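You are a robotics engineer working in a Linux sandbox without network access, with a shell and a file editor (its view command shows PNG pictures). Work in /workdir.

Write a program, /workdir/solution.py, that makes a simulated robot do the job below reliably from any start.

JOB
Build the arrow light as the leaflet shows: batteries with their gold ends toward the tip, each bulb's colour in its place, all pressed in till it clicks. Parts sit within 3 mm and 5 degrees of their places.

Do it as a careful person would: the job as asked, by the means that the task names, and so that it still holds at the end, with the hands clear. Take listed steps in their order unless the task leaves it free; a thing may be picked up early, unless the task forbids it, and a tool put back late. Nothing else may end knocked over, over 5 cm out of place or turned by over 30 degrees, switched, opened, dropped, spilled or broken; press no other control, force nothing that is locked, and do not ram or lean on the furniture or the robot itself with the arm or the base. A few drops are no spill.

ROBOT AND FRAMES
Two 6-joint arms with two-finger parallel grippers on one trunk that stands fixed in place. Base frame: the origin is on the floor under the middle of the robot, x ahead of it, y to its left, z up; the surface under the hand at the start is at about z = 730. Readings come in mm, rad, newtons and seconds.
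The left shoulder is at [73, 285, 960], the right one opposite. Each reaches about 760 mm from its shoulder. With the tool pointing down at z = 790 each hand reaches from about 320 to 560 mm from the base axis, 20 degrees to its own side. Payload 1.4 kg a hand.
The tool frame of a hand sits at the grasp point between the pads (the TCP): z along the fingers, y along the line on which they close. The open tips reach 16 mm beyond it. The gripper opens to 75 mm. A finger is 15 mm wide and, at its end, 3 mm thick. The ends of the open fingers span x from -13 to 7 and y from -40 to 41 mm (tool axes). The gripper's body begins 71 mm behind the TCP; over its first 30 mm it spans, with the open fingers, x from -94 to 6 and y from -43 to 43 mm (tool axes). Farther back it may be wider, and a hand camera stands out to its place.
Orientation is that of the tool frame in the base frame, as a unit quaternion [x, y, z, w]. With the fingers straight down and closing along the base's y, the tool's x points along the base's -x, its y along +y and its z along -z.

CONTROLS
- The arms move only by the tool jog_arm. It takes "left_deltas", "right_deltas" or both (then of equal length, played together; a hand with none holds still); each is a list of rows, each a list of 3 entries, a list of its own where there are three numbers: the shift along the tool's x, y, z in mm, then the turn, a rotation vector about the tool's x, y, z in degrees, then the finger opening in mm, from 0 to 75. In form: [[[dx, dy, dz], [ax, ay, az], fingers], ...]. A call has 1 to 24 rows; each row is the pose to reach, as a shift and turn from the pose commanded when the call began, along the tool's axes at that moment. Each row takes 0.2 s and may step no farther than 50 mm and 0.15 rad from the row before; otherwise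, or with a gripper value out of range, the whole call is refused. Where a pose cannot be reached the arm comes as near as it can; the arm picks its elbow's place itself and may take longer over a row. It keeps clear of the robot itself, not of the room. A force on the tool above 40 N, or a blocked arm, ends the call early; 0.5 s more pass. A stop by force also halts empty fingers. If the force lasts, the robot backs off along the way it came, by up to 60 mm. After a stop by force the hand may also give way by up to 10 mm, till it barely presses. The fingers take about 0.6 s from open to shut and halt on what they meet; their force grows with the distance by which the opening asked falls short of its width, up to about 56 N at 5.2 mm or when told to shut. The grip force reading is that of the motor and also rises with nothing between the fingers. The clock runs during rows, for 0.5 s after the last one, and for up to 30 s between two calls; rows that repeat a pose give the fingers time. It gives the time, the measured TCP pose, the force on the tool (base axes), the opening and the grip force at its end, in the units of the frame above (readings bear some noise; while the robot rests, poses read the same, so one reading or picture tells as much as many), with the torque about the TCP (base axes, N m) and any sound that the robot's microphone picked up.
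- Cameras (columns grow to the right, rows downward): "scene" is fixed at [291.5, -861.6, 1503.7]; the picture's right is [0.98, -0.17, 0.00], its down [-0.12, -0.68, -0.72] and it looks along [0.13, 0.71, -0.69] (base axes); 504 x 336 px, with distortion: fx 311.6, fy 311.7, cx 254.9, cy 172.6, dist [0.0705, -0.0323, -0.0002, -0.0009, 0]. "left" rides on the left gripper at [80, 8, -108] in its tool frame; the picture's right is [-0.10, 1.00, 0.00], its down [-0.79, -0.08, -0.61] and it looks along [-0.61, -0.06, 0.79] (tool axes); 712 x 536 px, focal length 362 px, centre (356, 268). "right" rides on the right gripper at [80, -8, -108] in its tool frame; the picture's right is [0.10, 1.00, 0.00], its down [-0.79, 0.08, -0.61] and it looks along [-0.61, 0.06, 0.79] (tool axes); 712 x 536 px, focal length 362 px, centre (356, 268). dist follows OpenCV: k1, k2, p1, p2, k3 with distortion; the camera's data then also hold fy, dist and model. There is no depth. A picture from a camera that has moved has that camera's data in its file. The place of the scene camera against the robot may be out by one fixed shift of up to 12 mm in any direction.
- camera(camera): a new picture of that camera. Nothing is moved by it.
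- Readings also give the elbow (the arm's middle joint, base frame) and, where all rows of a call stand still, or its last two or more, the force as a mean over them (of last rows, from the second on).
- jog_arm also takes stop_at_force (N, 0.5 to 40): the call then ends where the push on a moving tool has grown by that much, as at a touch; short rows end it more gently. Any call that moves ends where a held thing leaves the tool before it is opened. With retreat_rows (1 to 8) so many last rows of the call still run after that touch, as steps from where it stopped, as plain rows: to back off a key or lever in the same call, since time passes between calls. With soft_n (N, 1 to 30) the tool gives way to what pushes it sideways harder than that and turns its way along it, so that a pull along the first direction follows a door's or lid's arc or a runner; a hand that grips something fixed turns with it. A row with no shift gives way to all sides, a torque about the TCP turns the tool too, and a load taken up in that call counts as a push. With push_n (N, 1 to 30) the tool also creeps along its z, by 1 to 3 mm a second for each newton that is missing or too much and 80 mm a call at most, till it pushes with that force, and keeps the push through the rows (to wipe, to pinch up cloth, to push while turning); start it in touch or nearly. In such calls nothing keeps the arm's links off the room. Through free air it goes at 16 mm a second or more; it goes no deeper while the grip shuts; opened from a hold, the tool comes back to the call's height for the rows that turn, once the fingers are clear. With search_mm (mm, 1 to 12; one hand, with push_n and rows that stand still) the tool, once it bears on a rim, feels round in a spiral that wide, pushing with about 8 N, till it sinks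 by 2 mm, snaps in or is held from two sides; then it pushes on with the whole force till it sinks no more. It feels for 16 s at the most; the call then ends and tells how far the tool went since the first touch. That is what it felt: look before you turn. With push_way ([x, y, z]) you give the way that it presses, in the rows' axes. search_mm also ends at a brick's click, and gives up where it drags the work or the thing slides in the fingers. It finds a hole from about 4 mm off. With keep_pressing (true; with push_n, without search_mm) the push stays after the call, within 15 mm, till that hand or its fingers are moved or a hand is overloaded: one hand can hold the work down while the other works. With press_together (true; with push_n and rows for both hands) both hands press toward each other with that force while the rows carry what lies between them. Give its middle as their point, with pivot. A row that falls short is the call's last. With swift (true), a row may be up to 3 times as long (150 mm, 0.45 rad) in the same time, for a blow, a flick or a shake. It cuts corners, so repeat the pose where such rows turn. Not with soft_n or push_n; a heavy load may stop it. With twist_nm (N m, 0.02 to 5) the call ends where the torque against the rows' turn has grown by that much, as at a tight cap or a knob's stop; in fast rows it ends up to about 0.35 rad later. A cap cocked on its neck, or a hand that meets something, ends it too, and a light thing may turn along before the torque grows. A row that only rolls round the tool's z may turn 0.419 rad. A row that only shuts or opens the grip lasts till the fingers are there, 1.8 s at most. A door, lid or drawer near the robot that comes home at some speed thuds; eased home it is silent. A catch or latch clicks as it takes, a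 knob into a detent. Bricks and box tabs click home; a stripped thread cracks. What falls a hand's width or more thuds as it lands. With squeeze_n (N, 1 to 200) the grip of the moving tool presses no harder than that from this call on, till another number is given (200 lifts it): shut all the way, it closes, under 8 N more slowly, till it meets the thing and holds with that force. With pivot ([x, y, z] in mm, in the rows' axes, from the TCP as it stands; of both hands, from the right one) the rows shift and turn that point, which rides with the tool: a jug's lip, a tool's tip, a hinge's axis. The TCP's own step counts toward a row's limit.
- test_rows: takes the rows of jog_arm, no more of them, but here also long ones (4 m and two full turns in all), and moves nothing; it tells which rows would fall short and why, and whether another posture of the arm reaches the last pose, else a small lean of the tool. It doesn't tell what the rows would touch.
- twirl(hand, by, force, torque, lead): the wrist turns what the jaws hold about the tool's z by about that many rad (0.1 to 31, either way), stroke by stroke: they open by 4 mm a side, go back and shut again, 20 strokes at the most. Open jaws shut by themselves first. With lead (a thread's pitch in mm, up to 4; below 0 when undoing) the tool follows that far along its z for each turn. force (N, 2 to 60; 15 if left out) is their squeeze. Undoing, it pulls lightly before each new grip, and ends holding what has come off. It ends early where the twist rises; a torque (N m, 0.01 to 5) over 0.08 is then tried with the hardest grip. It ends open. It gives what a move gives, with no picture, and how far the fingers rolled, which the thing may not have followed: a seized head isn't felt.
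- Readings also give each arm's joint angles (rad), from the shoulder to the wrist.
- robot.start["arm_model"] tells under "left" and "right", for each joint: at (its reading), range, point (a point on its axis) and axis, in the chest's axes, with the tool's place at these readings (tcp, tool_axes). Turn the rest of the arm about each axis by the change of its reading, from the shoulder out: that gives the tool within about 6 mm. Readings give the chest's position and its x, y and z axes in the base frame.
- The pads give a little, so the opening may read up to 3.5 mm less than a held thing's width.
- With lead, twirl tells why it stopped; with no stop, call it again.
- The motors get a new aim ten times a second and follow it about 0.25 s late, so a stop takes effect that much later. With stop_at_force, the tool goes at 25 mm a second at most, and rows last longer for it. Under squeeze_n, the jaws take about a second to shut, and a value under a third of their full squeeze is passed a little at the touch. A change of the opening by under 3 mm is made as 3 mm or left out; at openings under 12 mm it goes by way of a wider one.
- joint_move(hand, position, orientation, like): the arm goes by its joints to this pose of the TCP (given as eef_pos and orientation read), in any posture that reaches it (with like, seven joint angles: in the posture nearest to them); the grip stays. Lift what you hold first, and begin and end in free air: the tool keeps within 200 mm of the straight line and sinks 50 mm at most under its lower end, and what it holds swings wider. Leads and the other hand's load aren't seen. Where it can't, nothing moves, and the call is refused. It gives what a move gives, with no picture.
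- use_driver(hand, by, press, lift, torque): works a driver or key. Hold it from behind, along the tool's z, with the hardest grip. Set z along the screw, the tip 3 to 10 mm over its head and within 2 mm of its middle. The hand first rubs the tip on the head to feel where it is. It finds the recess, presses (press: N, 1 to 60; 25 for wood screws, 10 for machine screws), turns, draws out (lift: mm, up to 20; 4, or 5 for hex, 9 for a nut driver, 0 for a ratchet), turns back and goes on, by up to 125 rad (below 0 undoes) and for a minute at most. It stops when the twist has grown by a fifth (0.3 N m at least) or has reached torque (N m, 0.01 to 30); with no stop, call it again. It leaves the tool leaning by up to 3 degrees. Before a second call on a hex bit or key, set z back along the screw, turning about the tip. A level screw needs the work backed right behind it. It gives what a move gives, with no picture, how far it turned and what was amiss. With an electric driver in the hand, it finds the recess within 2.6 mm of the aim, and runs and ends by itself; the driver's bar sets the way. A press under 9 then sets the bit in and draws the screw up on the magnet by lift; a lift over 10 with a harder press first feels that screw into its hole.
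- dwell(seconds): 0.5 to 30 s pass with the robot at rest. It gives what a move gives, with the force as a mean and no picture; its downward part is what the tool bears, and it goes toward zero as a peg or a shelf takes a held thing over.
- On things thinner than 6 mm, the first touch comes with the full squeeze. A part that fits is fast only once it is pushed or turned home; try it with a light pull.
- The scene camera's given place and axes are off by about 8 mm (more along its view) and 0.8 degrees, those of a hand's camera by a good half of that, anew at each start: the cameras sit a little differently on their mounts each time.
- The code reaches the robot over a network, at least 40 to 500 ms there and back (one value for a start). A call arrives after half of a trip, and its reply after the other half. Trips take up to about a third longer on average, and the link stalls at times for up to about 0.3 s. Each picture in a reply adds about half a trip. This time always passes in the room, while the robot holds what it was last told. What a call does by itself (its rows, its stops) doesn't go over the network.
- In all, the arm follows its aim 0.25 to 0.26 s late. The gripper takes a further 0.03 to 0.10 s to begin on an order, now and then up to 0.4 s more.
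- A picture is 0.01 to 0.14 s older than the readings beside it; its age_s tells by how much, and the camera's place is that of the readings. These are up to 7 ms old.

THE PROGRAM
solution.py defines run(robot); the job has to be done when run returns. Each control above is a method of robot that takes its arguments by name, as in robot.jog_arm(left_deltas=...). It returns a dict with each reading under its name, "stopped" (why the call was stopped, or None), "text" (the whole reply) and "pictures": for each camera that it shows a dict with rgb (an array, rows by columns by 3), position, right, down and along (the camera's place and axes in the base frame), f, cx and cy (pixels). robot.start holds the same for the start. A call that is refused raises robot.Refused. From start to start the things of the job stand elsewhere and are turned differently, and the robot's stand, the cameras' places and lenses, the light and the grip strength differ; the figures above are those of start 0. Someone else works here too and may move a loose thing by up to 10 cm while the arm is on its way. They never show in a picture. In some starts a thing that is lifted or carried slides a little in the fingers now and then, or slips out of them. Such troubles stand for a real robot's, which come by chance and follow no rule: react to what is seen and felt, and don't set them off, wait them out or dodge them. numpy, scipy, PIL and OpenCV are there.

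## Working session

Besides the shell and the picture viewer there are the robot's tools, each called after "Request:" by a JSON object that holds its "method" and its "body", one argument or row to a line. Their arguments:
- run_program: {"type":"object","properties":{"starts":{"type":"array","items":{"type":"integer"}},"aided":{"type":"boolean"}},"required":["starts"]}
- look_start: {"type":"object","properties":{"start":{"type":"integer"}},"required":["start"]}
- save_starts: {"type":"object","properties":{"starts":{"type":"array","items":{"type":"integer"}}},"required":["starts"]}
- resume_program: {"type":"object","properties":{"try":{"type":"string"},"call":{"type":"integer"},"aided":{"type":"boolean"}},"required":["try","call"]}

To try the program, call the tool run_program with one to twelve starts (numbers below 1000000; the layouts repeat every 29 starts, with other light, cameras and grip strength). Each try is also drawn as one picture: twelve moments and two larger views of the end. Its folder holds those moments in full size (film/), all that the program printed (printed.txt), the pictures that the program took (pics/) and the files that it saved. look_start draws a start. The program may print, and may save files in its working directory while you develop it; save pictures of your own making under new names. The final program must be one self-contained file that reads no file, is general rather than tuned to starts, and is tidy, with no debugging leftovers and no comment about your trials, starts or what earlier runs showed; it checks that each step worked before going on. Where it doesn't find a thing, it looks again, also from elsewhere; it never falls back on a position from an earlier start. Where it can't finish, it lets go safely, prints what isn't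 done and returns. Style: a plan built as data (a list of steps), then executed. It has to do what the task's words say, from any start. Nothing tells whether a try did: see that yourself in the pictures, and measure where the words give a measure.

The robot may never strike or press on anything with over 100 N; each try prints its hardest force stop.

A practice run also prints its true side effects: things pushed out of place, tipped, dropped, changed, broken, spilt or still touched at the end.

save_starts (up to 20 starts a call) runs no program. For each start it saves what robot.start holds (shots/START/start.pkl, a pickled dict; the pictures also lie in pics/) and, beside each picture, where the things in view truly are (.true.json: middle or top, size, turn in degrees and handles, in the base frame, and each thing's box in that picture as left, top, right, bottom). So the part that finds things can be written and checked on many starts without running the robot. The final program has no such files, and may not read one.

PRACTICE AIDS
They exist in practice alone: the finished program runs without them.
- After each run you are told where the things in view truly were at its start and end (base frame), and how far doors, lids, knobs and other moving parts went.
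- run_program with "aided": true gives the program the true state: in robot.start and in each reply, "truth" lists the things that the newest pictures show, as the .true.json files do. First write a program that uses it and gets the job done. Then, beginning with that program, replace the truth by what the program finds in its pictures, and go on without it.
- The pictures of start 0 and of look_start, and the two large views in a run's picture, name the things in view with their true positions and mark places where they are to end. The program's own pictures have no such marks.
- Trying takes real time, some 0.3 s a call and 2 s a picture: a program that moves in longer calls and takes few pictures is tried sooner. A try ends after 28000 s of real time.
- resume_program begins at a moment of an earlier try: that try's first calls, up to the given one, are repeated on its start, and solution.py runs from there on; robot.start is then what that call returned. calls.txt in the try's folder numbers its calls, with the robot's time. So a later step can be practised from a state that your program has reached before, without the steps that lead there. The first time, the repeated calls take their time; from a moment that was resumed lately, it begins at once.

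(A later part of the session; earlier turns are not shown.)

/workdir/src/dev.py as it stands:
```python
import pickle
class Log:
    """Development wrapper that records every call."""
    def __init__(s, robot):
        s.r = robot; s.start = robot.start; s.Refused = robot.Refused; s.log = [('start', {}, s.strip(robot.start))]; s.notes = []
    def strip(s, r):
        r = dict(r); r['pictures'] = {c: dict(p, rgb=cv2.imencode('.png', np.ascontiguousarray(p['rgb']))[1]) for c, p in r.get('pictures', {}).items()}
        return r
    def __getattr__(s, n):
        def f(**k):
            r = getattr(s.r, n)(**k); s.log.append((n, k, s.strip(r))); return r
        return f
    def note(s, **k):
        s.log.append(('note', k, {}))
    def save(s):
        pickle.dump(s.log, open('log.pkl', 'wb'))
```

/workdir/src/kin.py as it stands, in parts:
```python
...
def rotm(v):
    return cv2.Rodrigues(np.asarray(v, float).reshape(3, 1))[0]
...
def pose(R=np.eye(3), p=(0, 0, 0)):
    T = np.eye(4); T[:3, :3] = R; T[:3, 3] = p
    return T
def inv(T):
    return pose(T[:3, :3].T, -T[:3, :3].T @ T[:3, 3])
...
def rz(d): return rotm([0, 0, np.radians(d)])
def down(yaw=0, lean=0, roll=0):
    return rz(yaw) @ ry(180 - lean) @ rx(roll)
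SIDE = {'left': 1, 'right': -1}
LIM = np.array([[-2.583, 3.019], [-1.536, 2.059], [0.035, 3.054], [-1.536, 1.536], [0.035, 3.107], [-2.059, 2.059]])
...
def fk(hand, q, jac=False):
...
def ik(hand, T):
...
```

Request:
{"method": "run_program", "body": {
  "starts": [28]
}}

```text
start 28: the program ran to its end; ended at 403 s after 286 calls; force stops 0; side effects: none; picture: runs/005_start28/film.png
truly, at the start (base frame, mm): arrow light case middle [500.0, 30.0, 754.0], turned -90.0 degrees; teal arrow face middle [491.0, 353.0, 760.0], turned -83.0 degrees; white party plaque middle [604.0, -364.0, 746.0], turned 81.0 degrees; black switch knob middle [388.0, 469.0, 749.0], turned -83.0 degrees; blue and gold battery middle [542.0, -326.0, 746.0], turned -1.0 degrees; blue and gold battery middle [540.0, -270.0, 750.0], turned -90.0 degrees; red push-in bulb middle [550.0, -383.0, 750.0], turned 7.0 degrees; yellow push-in bulb middle [428.0, -122.0, 741.0], turned 53.0 degrees; blue push-in bulb middle [497.0, -442.0, 750.0], turned -111.0 degrees; red push-in bulb middle [653.0, -282.0, 741.0], turned 4.0 degrees; yellow push-in bulb middle [430.0, -295.0, 762.0], turned -90.0 degrees; blue push-in bulb middle [474.0, -124.0, 741.0], turned 51.0 degrees; red push-in bulb middle [372.0, -231.0, 741.0], turned 110.0 degrees; yellow push-in bulb middle [482.0, -323.0, 762.0], turned -90.0 degrees; blue push-in bulb middle [585.0, -224.0, 750.0], turned -102.0 degrees; arrow face board middle [491.0, 356.0, 740.0], turned -83.0 degrees
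truly, at the end (base frame, mm): arrow light case middle [500.0, 30.0, 754.0], turned -90.0 degrees; teal arrow face middle [491.0, 353.0, 760.0], turned -83.0 degrees; white party plaque middle [604.0, -364.0, 746.0], turned 81.0 degrees; black switch knob middle [388.0, 469.0, 749.0], turned -83.0 degrees; blue and gold battery middle [542.0, -326.0, 746.0], turned -1.0 degrees; blue and gold battery middle [540.0, -270.0, 750.0], turned -90.0 degrees; red push-in bulb middle [550.0, -383.0, 750.0], turned 7.0 degrees; yellow push-in bulb middle [428.0, -122.0, 741.0], turned 53.0 degrees; blue push-in bulb middle [497.0, -442.0, 750.0], turned -111.0 degrees; red push-in bulb middle [653.0, -282.0, 741.0], turned 4.0 degrees; yellow push-in bulb middle [430.0, -295.0, 762.0], turned -90.0 degrees; blue push-in bulb middle [474.0, -124.0, 741.0], turned 51.0 degrees; red push-in bulb middle [372.0, -231.0, 741.0], turned 110.0 degrees; yellow push-in bulb middle [482.0, -323.0, 762.0], turned -90.0 degrees; blue push-in bulb middle [585.0, -224.0, 750.0], turned -102.0 degrees; bulb board middle [510.0, -295.0, 741.0], turned -90.0 degrees
```

```bash
cd /workdir; python3 -c "import matplotlib" ; cat > an1.py <<'E'
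import sys; sys.path.insert(0,'/workdir/src')
from kin import *
import pickle
np.set_printoptions(precision=1,suppress=True,linewidth=180)
L=pickle.load(open('runs/005_start28/log.pkl','rb'))
n=0
for a,b in zip(L,L[1:]):
    if b[0]!='note': continue
    h=b[1]['h'];C=b[1]['C'];r=a[2]
    qc=ik(h,C);q=np.delete(r[h+'_joint angles'],2)
    if h=='right' and (n<75 and n%2==0 or 75<=n<125 and n%2==0 or 125<=n<146 and n%4==0 or 146<=n<165): print(n,a[0][:3],(qc*1000).round(),((q-qc)*1000).round(),np.array(r[h+'_eef_pos'])-C[:3,3],r[h+'_ft_force'])
    n+=1
E
python3 an1.py | sed 's/\. / /g; s/  */ /g'
```

```text
0 joi [ 137 450 1758 934 1571 137.] [ 1 -19 -13 31 -2 -46.] [-1.6 -1.4 9.1] [0.4, 0.6, 0.9]
2 jog [ 142 450 1758 934 1571 137.] [ -1 -17 -11 19 0 -11.] [ 1.1 -0.2 8.2] [0.9, 0.3, 0.6]
4 jog [ 152 450 1758 934 1571 137.] [ -7 -17 -11 19 -2 -10.] [ 1 -2.5 8.1] [-0.2, -1.9, 0.6]
6 jog [ 162 450 1758 934 1571 137.] [-10 -17 -11 19 -2 -10.] [ 1.2 -3.1 8.1] [-1.7, -0.6, 0.4]
8 jog [ 172 450 1758 934 1571 137.] [-10 -17 -11 19 -2 -10.] [ 1.2 -3.1 7.9] [-0.3, -0.3, 1.0]
10 jog [ 172 450 1758 934 1571 137.] [ -6 -17 -9 19 -2 -10.] [ 0.6 -1.8 7.7] [0.5, -0.4, 0.1]
12 jog [ 162 450 1758 934 1571 137.] [ 2 -17 -9 19 -2 -10.] [0.3 0.3 7.7] [-0.3, 0.2, -0.1]
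14 jog [ 152 450 1758 934 1571 137.] [ 9 -15 -9 19 0 -10.] [-0.2 2.8 7.5] [-1.1, -0.1, 0.5]
16 jog [ 142 450 1758 934 1571 137.] [ 10 -15 -9 19 0 -8.] [-0.5 3.3 7.2] [0.1, 0.8, -0.1]
18 jog [ 132 450 1758 934 1571 137.] [ 8 -15 -9 19 0 -8.] [-0.2 2.6 7 ] [-0.9, 0.6, 0.4]
20 jog [ 128 450 1758 934 1571 137.] [ 5 -15 -9 17 -2 -8.] [-0.2 1.6 6.8] [0.2, 0.5, 0.4]
22 jog [ 130 450 1758 934 1571 137.] [ 3 -15 -7 17 -2 -8.] [-0.3 0.9 6.7] [0.4, -1.0, -0.3]
24 jog [ 132 450 1758 934 1571 137.] [ 1 -15 -7 17 -2 -8.] [-0.3 0.2 6.5] [0.9, 0.1, 0.8]
26 jog [ 137 455 1758 934 1571 137.] [ -1 -20 -7 17 0 -8.] [-0 -0.4 7.8] [-0.4, 0.2, 1.1]
28 jog [ 137 465 1758 934 1571 137.] [ -3 -23 -6 17 -2 -8.] [ 0.4 -0.4 8.5] [-0.8, -0.4, 0.1]
30 jog [ 137 475 1758 934 1571 137.] [ -3 -30 -6 15 -2 -8.] [ 0.9 -0.4 10.6] [0.7, -0.4, 0.0]
32 jog [ 137 485 1758 934 1571 137.] [ -3 -22 -6 15 -2 -8.] [ 0.5 -0.4 8.7] [0.2, 0.0, 1.2]
34 jog [ 137 485 1758 934 1571 137.] [ -1 -22 -6 15 -2 -8.] [ 0.3 -0.1 8.5] [-0.2, 0.3, 0.3]
36 jog [ 137 475 1758 934 1571 137.] [ -3 -12 -4 15 -2 -8.] [-0.8 -0.5 5.4] [0.1, -0.5, 0.2]
38 jog [ 137 465 1758 934 1571 137.] [-1 -4 -4 14 0 -6.] [-2 -0.2 2.2] [0.7, -0.2, 0.0]
40 jog [ 137 455 1758 934 1571 137.] [-1 6 -2 14 -2 -6.] [-3.1 -0.3 -0.9] [1.7, 1.0, 1.4]
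42 jog [ 137 445 1758 934 1571 137.] [-3 16 -2 14 -2 -8.] [-4 -0.9 -3.8] [1.6, -0.3, -0.6]
44 jog [ 137 441 1758 934 1571 137.] [-1 20 -2 14 -2 -6.] [-4.5 -0.7 -5 ] [2.3, -0.1, -0.3]
46 jog [ 137 443 1758 934 1571 137.] [-3 16 -2 12 -2 -6.] [-4.3 -0.9 -4.4] [1.8, 0.9, 0.5]
48 jog [ 137 445 1758 934 1571 137.] [-3 14 0 12 -2 -6.] [-4.2 -0.9 -3.8] [2.1, -0.4, -0.1]
50 jog [ 137 450 1763 934 1571 137.] [-1 9 -5 12 -2 -6.] [-2 -0.7 -1.3] [1.4, 1.1, 0.2]
52 jog [ 137 450 1773 934 1571 137.] [ 1 9 -8 14 0 -6.] [-1.1 -0 -0.4] [1.0, 0.2, -0.5]
54 jog [ 137 450 1783 934 1571 137.] [ 1 9 -8 12 0 -6.] [-1.7 -0.1 -0.5] [2.1, 0.3, 0.5]
56 jog [ 137 450 1793 934 1571 137.] [ 1 7 -11 12 0 -6.] [-0.4 0.2 0 ] [1.8, 0.4, 0.4]
58 jog [ 137 450 1793 934 1571 137.] [-1 7 -4 14 0 -6.] [-3.2 -0.5 -1.1] [1.4, -1.0, -0.1]
60 jog [ 137 450 1783 934 1571 137.] [-3 7 6 12 -2 -6.] [-6.3 -1.3 -2.8] [0.6, 0.5, 0.0]
62 jog [ 137 450 1773 934 1571 137.] [-1 7 16 12 0 -6.] [-9.5 -1.3 -4.5] [0.6, -0.1, -0.4]
64 jog [ 137 450 1763 934 1571 137.] [-3 9 21 14 -2 -6.] [-11.1 -2.1 -5.8] [-1.7, -0.7, -1.1]
66 jog [ 137 450 1753 934 1571 137.] [-1 9 24 12 -2 -6.] [-12 -1.7 -6.2] [-1.0, -0.6, -0.9]
68 jog [ 137 450 1749 934 1571 137.] [-1 7 24 12 -2 -6.] [-11.9 -1.6 -6.4] [-0.2, 0.1, -1.2]
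70 jog [ 137 450 1751 934 1571 137.] [-1 7 21 12 -2 -6.] [-10.9 -1.5 -5.8] [0.3, -0.9, 0.3]
72 jog [ 137 450 1753 934 1571 137.] [ 1 7 19 12 0 -6.] [-9.7 -1.1 -5.1] [-0.3, 0.0, 0.1]
74 jog [ 137 450 1758 949 1571 137.] [-1 7 14 -3 0 -6.] [-4.5 -0.5 -4.7] [-0.1, 0.3, 0.1]
76 jog [ 137 450 1758 979 1571 137.] [ 1 7 12 -17 0 -6.] [-0.7 -0 -5.5] [-1.6, -0.5, -1.6]
78 jog [ 137 450 1758 1009 1571 137.] [ -1 7 12 -21 0 -6.] [ 0 -0.4 -5.4] [-0.6, 0.7, -0.2]
80 jog [ 137 450 1758 1039 1571 137.] [ -1 7 12 -25 0 -6.] [ 1 -0.1 -5.7] [-0.7, -0.5, -0.7]
82 jog [ 137 450 1758 1039 1571 137.] [ 1 7 12 -9 0 -6.] [-2.2 -0.2 -4.3] [-1.1, 0.0, -0.9]
84 jog [ 137 450 1758 1009 1571 137.] [-1 7 10 16 0 -6.] [-8 -1.2 -2.7] [-1.0, 0.4, -0.3]
86 jog [ 137 450 1758 979 1571 137.] [ 1 7 10 21 0 -6.] [-9.2 -1 -2.6] [0.7, 0.0, -1.0]
88 jog [ 137 450 1758 949 1571 137.] [-1 7 10 27 -2 -4.] [-10.5 -1.3 -2.3] [-0.2, -1.2, -0.6]
90 jog [ 137 450 1758 919 1571 137.] [-1 7 10 23 -2 -4.] [-9.9 -1.3 -2.6] [-0.8, -0.7, 0.1]
92 jog [ 137 450 1758 907 1571 137.] [ 1 6 8 22 -2 -6.] [-9.1 -0.9 -2.8] [-0.1, -1.1, -0.5]
94 jog [ 137 450 1758 913 1571 137.] [-1 6 8 14 -2 -4.] [-7.3 -1 -3 ] [-0.1, 0.1, -1.1]
96 jog [ 137 450 1758 919 1571 137.] [-1 6 8 10 -2 -4.] [-5.9 -0.7 -3.2] [-1.2, 0.0, -0.8]
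98 jog [ 137 450 1758 934 1586 137.] [ 1 6 8 -5 -13 -6.] [-2.5 2 -3.7] [-1.1, -0.5, 0.3]
100 jog [ 137 450 1758 934 1616 137.] [ 1 6 8 -5 -16 -6.] [-2.6 2.1 -3.5] [0.1, 0.4, -0.4]
102 jog [ 137 450 1758 934 1646 137.] [ -1 6 8 -5 -19 -6.] [-2.3 2.6 -3.6] [0.1, 0.0, -1.3]
104 jog [ 137 450 1758 934 1676 137.] [ -3 6 8 -5 -21 -4.] [-2.3 2.5 -3.6] [-0.8, -0.1, 0.6]
106 jog [ 137 450 1758 934 1676 137.] [-1 6 8 -5 -2 -4.] [-2 -0.1 -3.5] [0.3, -0.2, -0.1]
108 jog [ 137 450 1758 934 1646 137.] [ 1 6 8 -5 14 -6.] [-1.4 -2.6 -2.9] [-0.7, 0.8, -0.2]
110 jog [ 137 450 1758 934 1616 137.] [ 1 6 7 -5 18 -4.] [-1.3 -3.3 -2.9] [0.4, -0.1, -1.3]
112 jog [ 137 450 1758 934 1586 137.] [ 1 6 7 -5 16 -4.] [-1.2 -3 -3 ] [-0.1, 0.1, -0.2]
114 jog [ 137 450 1758 934 1556 137.] [-1 6 7 -5 17 -4.] [-1.4 -3.1 -3.3] [1.0, -0.3, -1.2]
116 jog [ 137 450 1758 934 1544 137.] [ 1 6 7 -5 16 -4.] [-1.3 -2.8 -3.3] [-0.7, 0.0, 0.0]
118 jog [ 137 450 1758 934 1550 137.] [-1 6 7 -4 10 -4.] [-1.3 -2.1 -3.2] [0.6, -0.2, -0.9]
120 jog [ 137 450 1758 934 1556 137.] [-1 6 7 -4 4 -4.] [-1.5 -1.2 -3 ] [-1.1, -0.2, 0.2]
122 jog [ 137 450 1758 934 1571 152.] [ 1 6 7 -4 -7 -9.] [-1.7 1.3 -2.8] [-0.8, -0.3, 0.3]
124 jog [ 137 450 1758 934 1571 182.] [ -1 4 7 -5 -9 -14.] [-1.6 0.5 -2.7] [0.5, -0.2, -0.7]
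128 jog [ 137 450 1758 934 1571 242.] [ 1 4 7 -4 -7 -13.] [-1.7 1.1 -2.8] [-0.6, 0.2, -0.6]
132 jog [ 137 450 1758 934 1571 212.] [-1 4 7 -5 -7 13.] [-1.4 1.9 -2.8] [0.0, -0.1, -0.8]
136 jog [ 137 450 1758 934 1571 152.] [-1 4 7 -5 -7 16.] [-1.4 1.7 -2.5] [0.7, 0.4, 0.0]
140 jog [ 137 450 1758 934 1571 110.] [-1 4 7 -5 -7 12.] [-1.4 1.6 -2.5] [-0.2, 1.1, -0.5]
144 jog [ 137 450 1758 934 1571 122.] [ 1 4 5 -4 -7 2.] [-1.4 1.2 -2.4] [0.1, -0.3, 0.2]
146 jog [ 274 35 2147 822 1329 -13.] [ -9 16 -19 35 25 15.] [-0.7 -6.2 0.5] [1.4, 0.8, 1.4]
147 dwe [ 274 35 2147 822 1329 -13.] [ -7 16 -12 23 17 13.] [-0.9 -4.7 -1.1] [1.6, -0.2, -0.1]
148 jog [ 274 508 1849 404 1612 47.] [ -2 -16 20 25 -17 -12.] [-11.6 -1.7 -0.5] [-2.5, -0.3, -0.3]
149 jog [ 516 269 1999 828 1684 -234.] [ -8 22 -11 -23 -15 14.] [ 5.7 3.7 -5.1] [1.7, 1.2, -1.1]
150 jog [ 165 -84 2364 542 1484 571.] [ 10 16 -15 30 20 -32.] [-3.6 -2.7 -2.3] [1.3, 0.4, 1.7]
151 jog [ 304 603 1475 880 1843 63.] [ -9 -29 31 -30 -21 12.] [-0.4 -0.3 2.1] [-2.5, -1.7, -1.1]
152 jog [ 77 488 1758 762 1326 -321.] [ 9 23 -11 16 18 17.] [-3.9 0.7 -6 ] [0.9, 0.3, -0.8]
153 jog [ 369 105 2307 381 1958 384.] [-11 21 -14 22 -47 -45.] [-4 1.1 -4.7] [1.7, 0.7, 0.3]
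154 jog [ -14 528 1581 872 1478 -209.] [ 4 -24 25 -34 19 22.] [ 2.3 -1.2 2.7] [-1.9, 0.5, -0.3]
155 jog [ 520 355 2051 816 2024 1443.] [ -7 -16 -2 -22 -15 -15.] [6.3 4.2 4.1] [-0.1, -0.6, -0.1]
156 dwe [ 520 355 2051 816 2024 1443.] [ -5 -16 -2 -22 -15 -12.] [6.2 4.2 3.9] [0.1, -0.2, 0.7]
157 jog [ -32 598 1670 791 1570 310.] [ 4 -22 21 -30 29 32.] [ 2.9 -1.6 2.2] [-2.6, 0.6, -0.2]
158 jog [ -74 353 1842 817 1371 128.] [ 9 21 -22 -21 22 19.] [10.5 0.1 -2.5] [1.9, -0.2, 0.6]
159 jog [ 394 -205 2370 641 1946 941.] [-12 15 -14 -27 -23 -23.] [8.2 3.3 1.7] [1.9, 0.6, 0.7]
160 jog [ 281 -45 2225 497 1761 361.] [ 9 -13 28 20 28 40.] [-12 -3.8 -5.9] [-1.6, -0.2, -0.1]
161 jog [ 231 148 2055 668 1519 -686.] [ 6 -14 24 -22 15 16.] [-2.1 -0.2 -1.1] [-1.7, -0.5, -0.3]
162 jog [ 7 379 1788 615 1749 174.] [ 9 -19 18 6 -16 -15.] [-6.2 5 1.3] [-2.3, 0.3, -0.5]
163 jog [ 200 473 1595 841 1054 -700.] [ -8 -23 26 -36 28 37.] [ 2.9 -5.9 1.2] [-2.3, 0.0, -1.2]
164 jog [ 261 517 1762 759 2107 1021.] [ -4 -23 29 -29 -20 -19.] [-1.2 0.3 0.6] [-2.5, -1.8, 0.5]Traceback (most recent call last):
  File "<string>", line 1, in <module>
    import matplotlib
ModuleNotFoundError: No module named 'matplotlib'
```

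```bash
cd /workdir; cat > an2.py <<'E'
import sys; sys.path.insert(0,'/workdir/src')
from kin import *
import pickle
np.set_printoptions(precision=3,suppress=True,linewidth=180)
L=pickle.load(open('runs/005_start28/log.pkl','rb'))
for H in SIDE:
  E=[];TT=[]
  for a,b in zip(L,L[1:]):
    if b[0]!='note': continue
    h=b[1]['h'];C=b[1]['C'];r=a[2]
    if h!=H: continue
    qc=ik(h,C);q=np.delete(r[h+'_joint angles'],2)
    T,J=fk(h,q,True);J[:3]/=1000
    E.append(qc-q);TT.append(-J.T@np.r_[r[h+'_ft_force'],r[h+'_wrist_torque']])
  E=np.array(E);TT=np.array(TT)
  for j in range(6):
    k=np.polyfit(E[:,j],TT[:,j],1);print(H,j,k,np.std(TT[:,j]-np.polyval(k,E[:,j])),np.percentile(E[-45:,j],[10,30,50,70,90]))
E
python3 an2.py
cat > exp2.py <<'E'
CAM={'left':np.array([80,8,-108.]),'right':np.array([80,-8,-108.])}
def run(robot):
    robot=Log(robot)
    def jm(h,p,R):
        try: robot.joint_move(hand=h,position=list(map(float,p)),orientation=Rot.from_matrix(R).as_quat().tolist()); return True
        except robot.Refused as e: print('refused',h,p,e)
    def view(h,t,d,yaw,lean,roll=0,off=-12):
        R=down(yaw,lean,roll); a=np.radians(37.5+off)
        ray=R@[-np.sin(a),0,np.cos(a)]
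        p=np.array(t)-ray*d-R@CAM[h]
        q=ik(h,pose(R,p))
        if q is None or (q<LIM[:,0]).any() or (q>LIM[:,1]).any(): print('no',h,t,yaw,lean,p,q); return
        if jm(h,p,R): robot.dwell(seconds=.5); robot.camera(camera=h); print(len(robot.log),h,t,yaw,lean,p.round())
    c=[450,-10,750]
    for yaw,lean,d in ((-40,0,300),(-40,-15,280),(0,-15,300),(-90,0,280),(-110,0,260),(-70,10,250),(20,10,250)): view('left',c,d,yaw,lean)
    for t in ([390,-5,745],[450,-10,745],[520,-15,760]):
        view('left',t,205,-10,0); view('left',t,205,-90,0)
    for yaw,lean,d in ((0,0,300),(0,-15,290),(60,0,280),(-60,0,280)): view('left',[469,283,760],d,yaw,lean)
    view('left',[469,330,760],200,0,0);view('left',[469,230,760],200,0,0)
    view('left',[408,425,750],175,0,0);view('left',[408,425,750],175,30,25);view('left',[408,425,750],190,30,-20)
    jm('left',[250,350,950],down())
    for yaw,lean,d in ((0,0,330),(0,-15,300),(60,0,300),(-60,0,300)): view('right',[500,-345,740],d,yaw,lean)
    for t in ([540,-430,746],[402,-343,746],[355,-279,741],[364,-509,741],[540,-270,745]):
        view('right',t,175,0,0);view('right',t,175,40,22)
    robot.save()
E
cat src/kin.py src/dev.py exp2.py > solution.py
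```

```text
left 0 [11.033  0.021] 0.16998160262110507 [-0.01  -0.007  0.     0.007  0.009]
left 1 [-5.855 -0.038] 0.19403906019481912 [-0.023 -0.019 -0.013  0.019  0.024]
left 2 [36.453  0.03 ] 0.2499440294768513 [-0.025 -0.021  0.008  0.013  0.016]
left 3 [-2.163 -0.038] 0.38062538087443915 [-0.02  -0.015  0.018  0.022  0.028]
left 4 [0.369 0.013] 0.09840940084901112 [-0.033 -0.02  -0.013  0.018  0.021]
left 5 [ 1.24  -0.005] 0.05358695375213834 [-0.039 -0.019 -0.013  0.014  0.021]
right 0 [10.894  0.004] 0.16970909222533365 [-0.009 -0.006  0.002  0.008  0.011]
right 1 [-0.928 -0.044] 0.24422905080456453 [-0.024 -0.019  0.007  0.016  0.021]
right 2 [27.303  0.087] 0.3196105929598018 [-0.026 -0.021 -0.017  0.014  0.019]
right 3 [-4.302 -0.011] 0.2886579923927732 [-0.027 -0.022  0.019  0.023  0.03 ]
right 4 [ 1.457 -0.007] 0.09285877174004264 [-0.024 -0.018  0.015  0.017  0.021]
right 5 [1.503 0.002] 0.037958270050395454 [-0.028 -0.015 -0.008  0.018  0.034]
```

Request:
{"method": "run_program", "body": {
  "starts": [16],
  "aided": true
}}

```text
start 16: the program ran to its end; ended at 72 s after 82 calls; force stops 0; side effects: none; picture: runs/006_start16/film.png
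truly, at the start (base frame, mm): arrow light case middle [450.0, -10.0, 754.0], turned -4.0 degrees; teal arrow face middle [469.0, 283.0, 760.0], turned -101.0 degrees; white party plaque middle [540.0, -430.0, 746.0], turned -90.0 degrees; black switch knob middle [408.0, 425.0, 749.0], turned -101.0 degrees; blue and gold battery middle [631.0, -335.0, 743.0], turned -175.0 degrees; blue and gold battery middle [402.0, -343.0, 746.0], turned 38.0 degrees; red push-in bulb middle [501.0, -229.0, 750.0], turned -27.0 degrees; yellow push-in bulb middle [550.0, -214.0, 750.0], turned -83.0 degrees; blue push-in bulb middle [364.0, -509.0, 741.0], turned -116.0 degrees; red push-in bulb middle [485.0, -501.0, 743.0], turned 3.0 degrees; yellow push-in bulb middle [596.0, -472.0, 750.0], turned 110.0 degrees; blue push-in bulb middle [597.0, -403.0, 750.0], turned -64.0 degrees; red push-in bulb middle [603.0, -260.0, 750.0], turned 93.0 degrees; yellow push-in bulb middle [355.0, -279.0, 741.0], turned 121.0 degrees; blue push-in bulb middle [383.0, -198.0, 743.0], turned 162.0 degrees; arrow face board middle [469.0, 285.0, 740.0], turned -101.0 degrees
truly, at the end (base frame, mm): arrow light case middle [450.0, -10.0, 754.0], turned -4.0 degrees; teal arrow face middle [469.0, 283.0, 760.0], turned -101.0 degrees; white party plaque middle [540.0, -430.0, 746.0], turned -90.0 degrees; black switch knob middle [408.0, 425.0, 749.0], turned -101.0 degrees; blue and gold battery middle [631.0, -335.0, 743.0], turned -175.0 degrees; blue and gold battery middle [402.0, -343.0, 746.0], turned 38.0 degrees; red push-in bulb middle [501.0, -229.0, 750.0], turned -27.0 degrees; yellow push-in bulb middle [550.0, -214.0, 750.0], turned -83.0 degrees; blue push-in bulb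 middle [597.0, -403.0, 750.0], turned -64.0 degrees; red push-in bulb middle [603.0, -260.0, 750.0], turned 93.0 degrees; yellow push-in bulb middle [355.0, -279.0, 741.0], turned 121.0 degrees; blue push-in bulb middle [383.0, -198.0, 743.0], turned 162.0 degrees; bulb board middle [510.0, -345.0, 741.0], turned -90.0 degrees; yellow birthday t-shirt middle [300.0, 569.0, 758.0], its own corners (two of the hem, then the upper outer ends) [[237.0, 587.0, 732.0], [266.0, 500.0, 732.0], [296.0, 473.0, 731.0], [256.0, 651.0, 731.0]], the middle of its top edge [400.0, 548.0, 732.0], 20% lying open; arrow face board middle [469.0, 285.0, 740.0], turned -101.0 degrees; arrow light leaflet middle [766.0, -79.0, 863.0], turned -90.0 degrees
no left [450, -10, 750] -40 0 [407.20406455  15.46679534 912.7755853 ] [ 0.68755444  1.0410611   0.53106115  1.56947041  1.57079633 -0.01057726]
no left [450, -10, 750] -40 -15 [443.55210054 -15.03282826 900.28586127] None
no left [450, -10, 750] 0 -15 [444.65095158 -18.         919.95095942] None
4 left [450, -10, 750] -90 0 [442.  31. 895.]
7 left [450, -10, 750] -110 0 [453.  23. 877.]
10 left [450, -10, 750] -70 10 [426.  32. 861.]
13 left [450, -10, 750] 20 10 [408. -34. 861.]
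16 left [390, -5, 745] -10 0 [380. -11. 822.]
19 left [390, -5, 745] -90 0 [382.   3. 822.]
no left [450, -10, 745] -10 0 [440.48144831 -16.44503542 822.02998329] None
22 left [450, -10, 745] -90 0 [442.  -2. 822.]
no left [520, -15, 760] -10 0 [510.48144831 -21.44503542 837.02998329] None
no left [520, -15, 760] -90 0 [512.          -6.74522515 837.02998329] None
25 left [469, 283, 760] 0 0 [420. 275. 923.]
no left [469, 283, 760] 0 -15 [465.47330684 275.         920.11841035] None
28 left [469, 283, 760] 60 0 [456. 244. 905.]
31 left [469, 283, 760] -60 0 [442. 314. 905.]
34 left [469, 330, 760] 0 0 [463. 322. 833.]
37 left [469, 230, 760] 0 0 [463. 222. 833.]
40 left [408, 425, 750] 0 0 [413. 417. 800.]
43 left [408, 425, 750] 30 25 [397. 410. 797.]
46 left [408, 425, 750] 30 -20 [429. 428. 810.]
50 right [500, -345, 740] 0 0 [ 438. -337.  930.]
no right [500, -345, 740] 0 -15 [ 494.65095158 -337.          909.95095942] None
53 right [500, -345, 740] 60 0 [ 468. -384.  903.]
56 right [500, -345, 740] -60 0 [ 482. -298.  903.]
no right [540, -430, 746] 0 0 [ 544.66055806 -422.          795.95242476] None
59 right [540, -430, 746] 40 22 [ 524. -433.  794.]
62 right [402, -343, 746] 0 0 [ 407. -335.  796.]
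65 right [402, -343, 746] 40 22 [ 386. -346.  794.]
68 right [355, -279, 741] 0 0 [ 360. -271.  791.]
71 right [355, -279, 741] 40 22 [ 339. -282.  789.]
74 right [364, -509, 741] 0 0 [ 369. -501.  791.]
77 right [364, -509, 741] 40 22 [ 348. -512.  789.]
80 right [540, -270, 745] 0 0 [ 545. -262.  795.]
83 right [540, -270, 745] 40 22 [ 524. -273.  793.]
```

```bash
cd /workdir; cat > dv.py <<'E'
import sys; sys.path.insert(0,'/workdir/src')
import pickle,cv2,numpy as np,glob
np.set_printoptions(precision=2,suppress=True,linewidth=180)
def load(run):
    return pickle.load(open(glob.glob(f'/workdir/runs/{run:03d}_*/log.pkl')[0],'rb'))
def pic(L,i,cam=None):
    P=L[i][2]['pictures']; cam=cam or list(P)[0]; p=dict(P[cam]); p['rgb']=cv2.imdecode(p['rgb'],1); p['cam']=cam; return p
def pics(L): return [i for i,l in enumerate(L) if l[0]=='camera']
def grid(ims,n,name='a',s=1,lab=None):
    ims=[cv2.resize(np.ascontiguousarray(i[...,::-1]),None,fx=s,fy=s,interpolation=cv2.INTER_CUBIC if s>=1 else cv2.INTER_AREA) for i in ims]
    H=max(i.shape[0] for i in ims);W=max(i.shape[1] for i in ims)
    ims=[np.pad(i,((0,H-i.shape[0]),(0,W-i.shape[1]),(0,0))) for i in ims]
    if lab:
        for i,l in zip(ims,lab): cv2.putText(i,str(l),(4,16),0,.55,(255,0,255),2)
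    while len(ims)%n: ims.append(ims[0]*0)
    cv2.imwrite(f'/workdir/v/{name}.png',np.vstack([np.hstack(ims[i:i+n]) for i in range(0,len(ims),n)]))
E
python3 - <<'E'
from dv import *
L=load(6)
I=[3,12,15,21];grid([pic(L,i)['rgb'][:400] for i in I],2,'a',1.1,I)
I=[24,33,39,42,58,64,73,82];grid([pic(L,i)['rgb'][:330] for i in I],2,'b',1,I)
E
```

```text
(no output)
```

View /workdir/v/a.png

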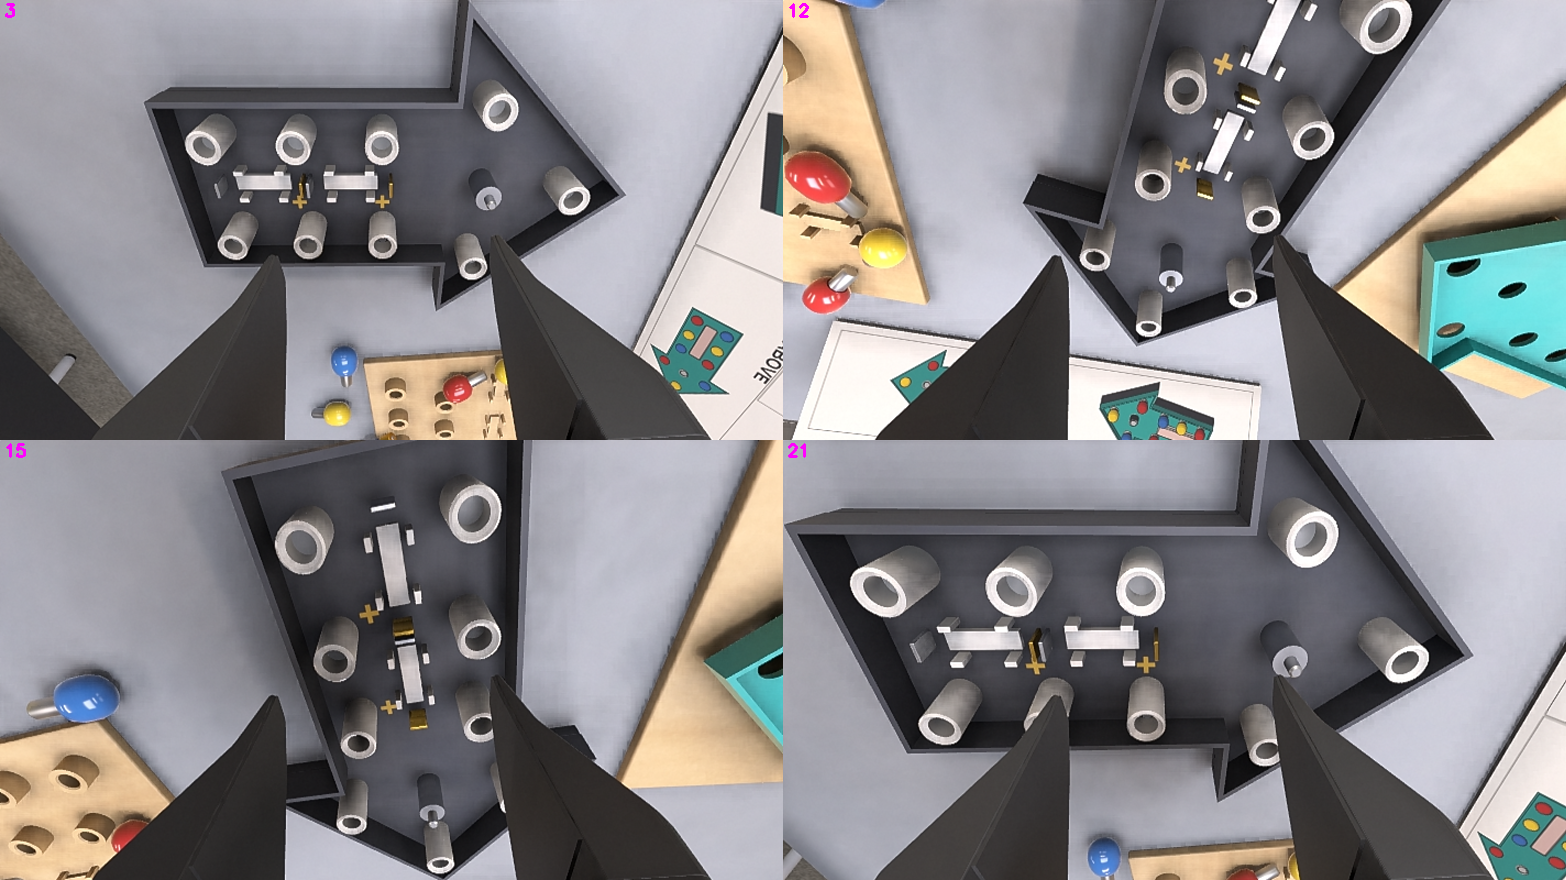

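View /workdir/v/b.png

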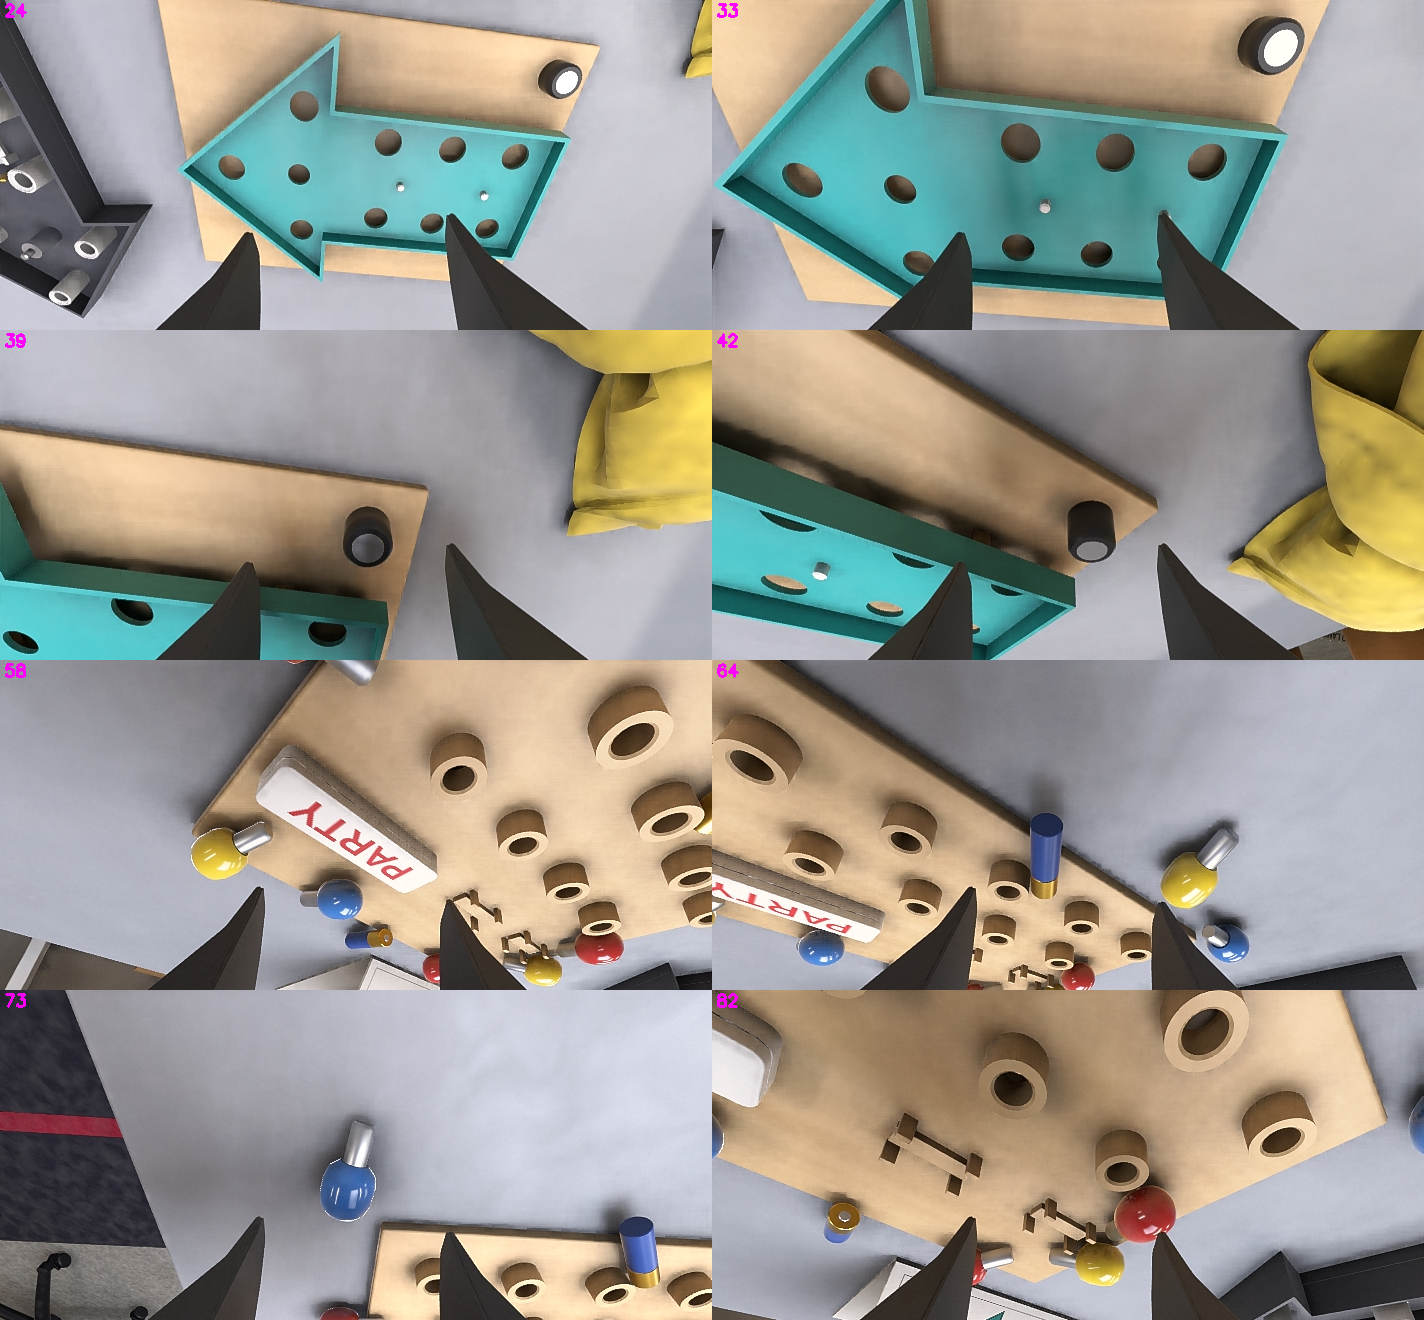

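```bash
cd /workdir; python3 - <<'E'
from dv import *
L=load(6)
def cr(i,x0,y0,x1,y1,s,g=1):
    im=pic(L,i)['rgb'][y0:y1,x0:x1]; im=(255*(im/255)**g).astype(np.uint8)
    return cv2.resize(im,None,fx=s,fy=s,interpolation=cv2.INTER_CUBIC)
grid([cr(21,100,110,370,260,3,.7),cr(9,200,100,470,250,3,.7),cr(18,250,100,520,250,3,.7),cr(21,400,70,670,220,3,.7),cr(73,280,120,415,240,5),cr(58,180,70,450,240,3)],2,'a',.95)
E
```

```text
(no output)
```

View /workdir/v/a.png

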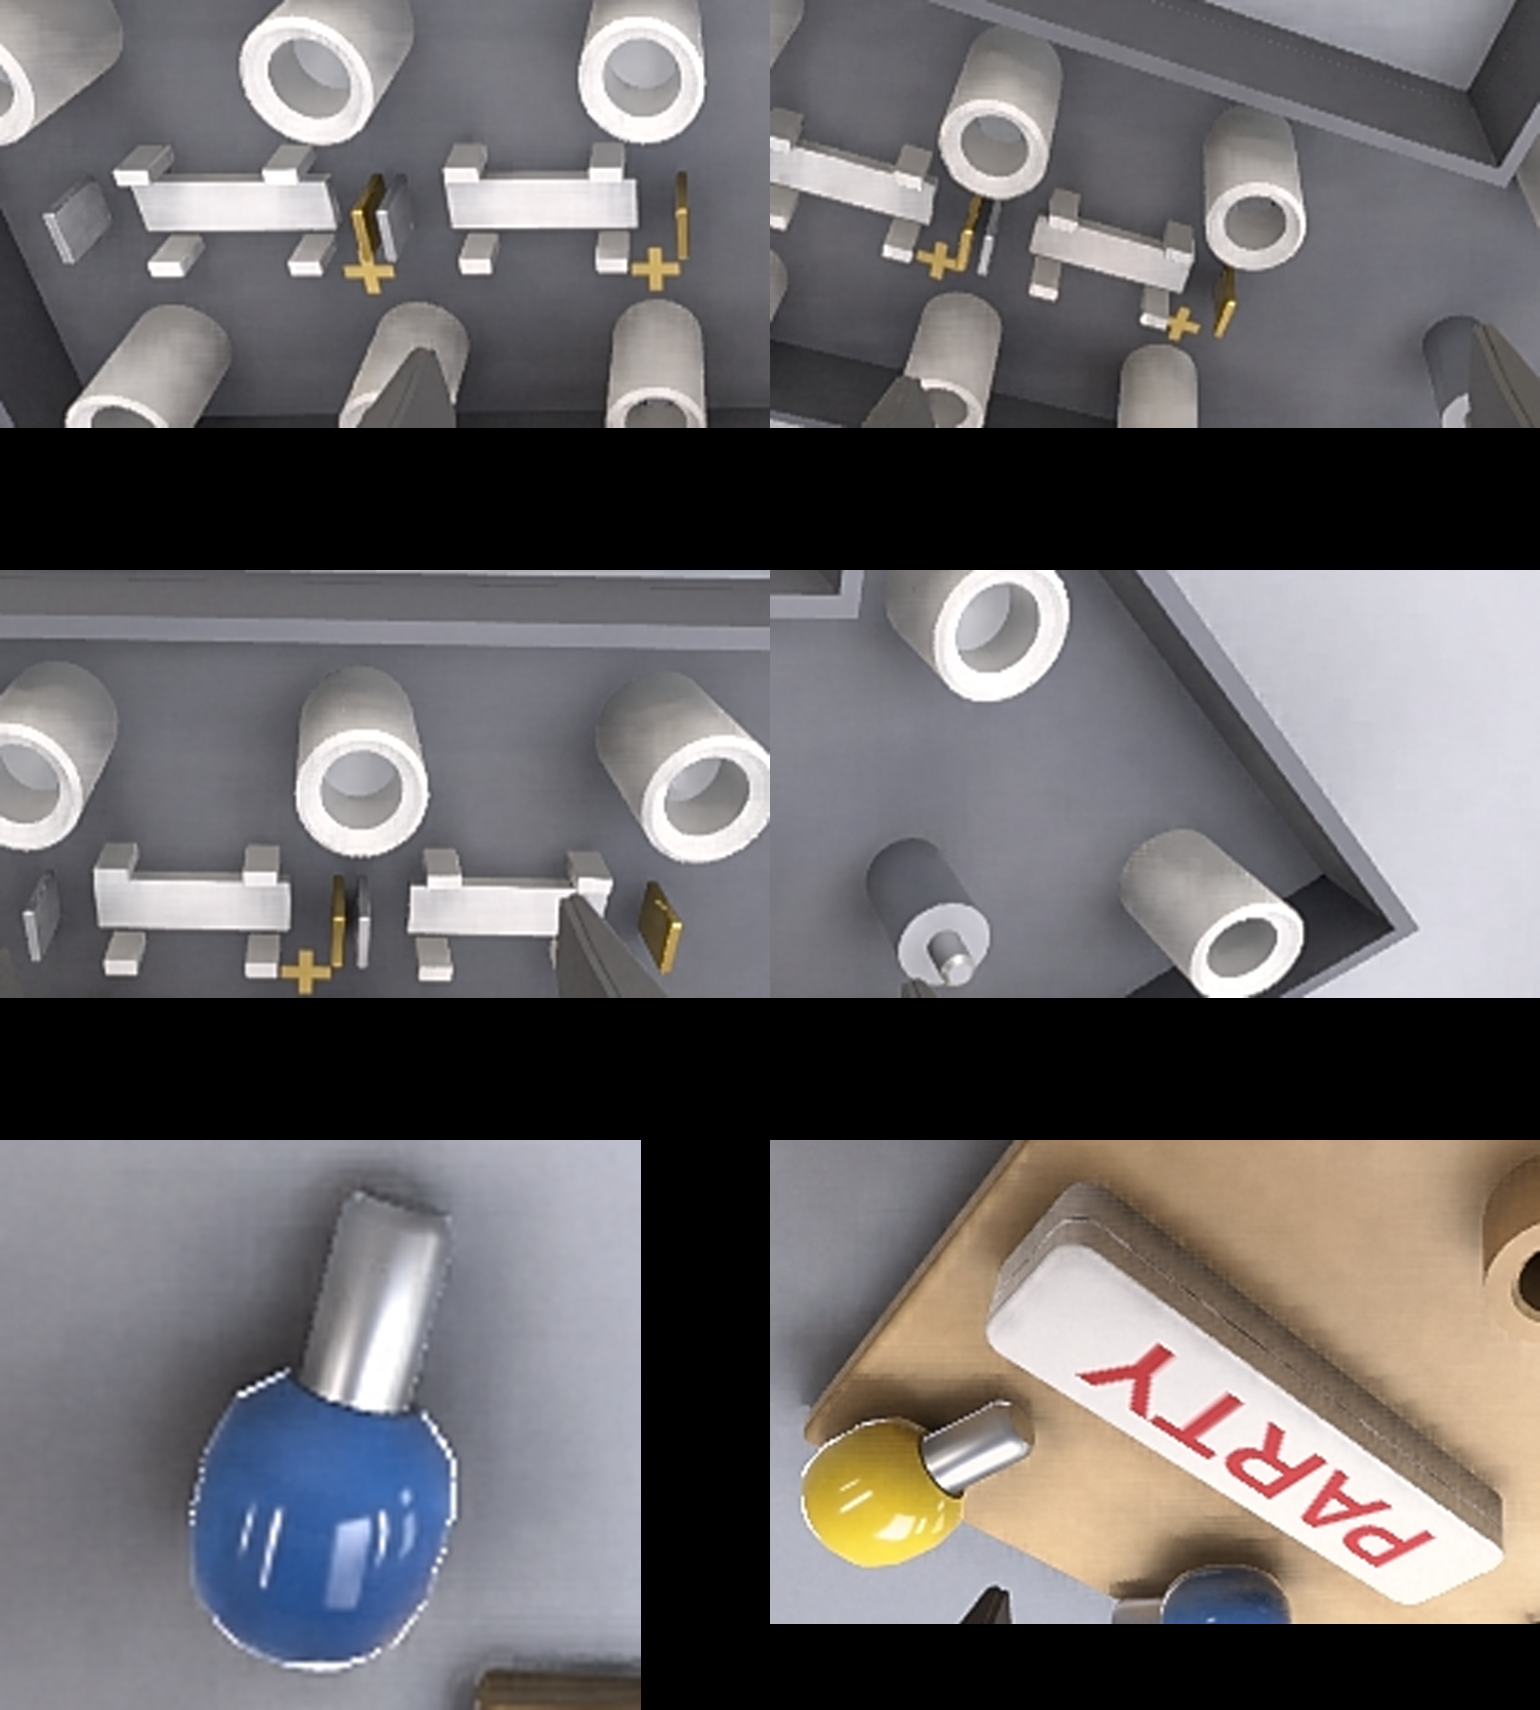

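```bash
cd /workdir; cat > ba0.py <<'E'
from dv import *
from kin import *
from scipy.optimize import least_squares
L=load(6)
def camT(p): return pose(np.array([p['right'],p['down'],p['along']]).T,p['position'])
def proj(T,X):
    Y=(X-T[:3,3])@T[:3,:3]; return Y[:,:2]/Y[:,2:]*361.8+[355.5,267.5]
def pts(g):
    u1,u2,u3,v,uw,vw,ut,zs,hw,un,zw,us,zp=g
    return dict(a1=(u1,v,zs),a2=(u2,v,zs),a3=(u3,v,zs),aw=(uw,vw,zs),t=(ut,0,zs),bw=(uw,-vw,zs),b3=(u3,-v,zs),b2=(u2,-v,zs),b1=(u1,-v,zs),
      ca=(-142.5,hw,zw),cb=(-142.5,-hw,zw),na=(un,hw,zw),nb=(un,-hw,zw),wa=(un,100,zw),wb=(un,-100,zw),tip=(142.5,0,zw),sh=(us,0,48),post=(us,0,zp))
obs={21:((783,440),dict(a1=(882,590),a2=(1013,587),a3=(1140,588),aw=(1309,537),t=(1406,660),bw=(1264,748),b3=(1146,722),b1=(944,725),ca=(785,524),cb=(908,751),tip=(1473,656),wb=(1221,800),sh=(1294,669),post=(1290,661))),
3:((0,0),dict(a1=(204,146),a2=(293,147),a3=(381,147),aw=(499,111),t=(572,198),bw=(472,263),b3=(382,244),b2=(309,243),b1=(234,243),ca=(145,103),cb=(204,265),wb=(440,309),tip=(625,194),sh=(490,204),post=(488,198),nb=(437,266),na=(459,101))),
12:((783,0),dict(a2=(1312,139),a3=(1262,218),aw=(1242,294),t=(1149,326),bw=(1095,256),b3=(1153,182),b2=(1185,90),tip=(1137,345),wb=(1023,206),sh=(1171,287),post=(1171,279))),
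15:((0,440),dict(a1=(474,510),a2=(479,638),a3=(481,725),b1=(301,546),b2=(334,662),b3=(358,743),bw=(351,822),t=(440,862),cb=(222,472),sh=(433,825),post=(432,813)))}
g0=[-115,-68,-21,33,45,55,105,40,55,30,30,55,38]
O=pose(rz(-4),[450,-10,730])
def res(x):
    P=pts(x[:13]);r=[]
    for k,(i,(o,d)) in enumerate(obs.items()):
        v=x[13+6*k:19+6*k];T=inv(O)@camT(pic0[i])@pose(rotm(v[:3]),v[3:])
        r.append((proj(T,np.array([P[n] for n in d],float))-((np.array(list(d.values()))-o+.5)/1.1-.5)).ravel())
    return np.concatenate(r)
pic0={i:pic(L,i) for i in obs}
s=least_squares(res,np.r_[g0,np.zeros(24)],loss='soft_l1');print(s.x[:13],np.std(s.fun));print(s.x[13:].reshape(4,6)*[57,57,57,1,1,1])
E
python3 ba0.py
```

```text
[-114.8   -63.71  -13.46   33.51   50.54   52.34  107.32   40.68   55.3    30.25   35.67   53.61   40.02] 0.8229357235514178
[[-1.13  0.85 -0.92  1.48 -3.56  3.02]
 [-1.81  0.39 -0.84  2.17 -3.86  2.42]
 [ 0.42  1.04 -1.09 -0.77  2.42  2.82]
 [ 0.27  1.16 -0.77 -2.47  1.26  2.84]]
```

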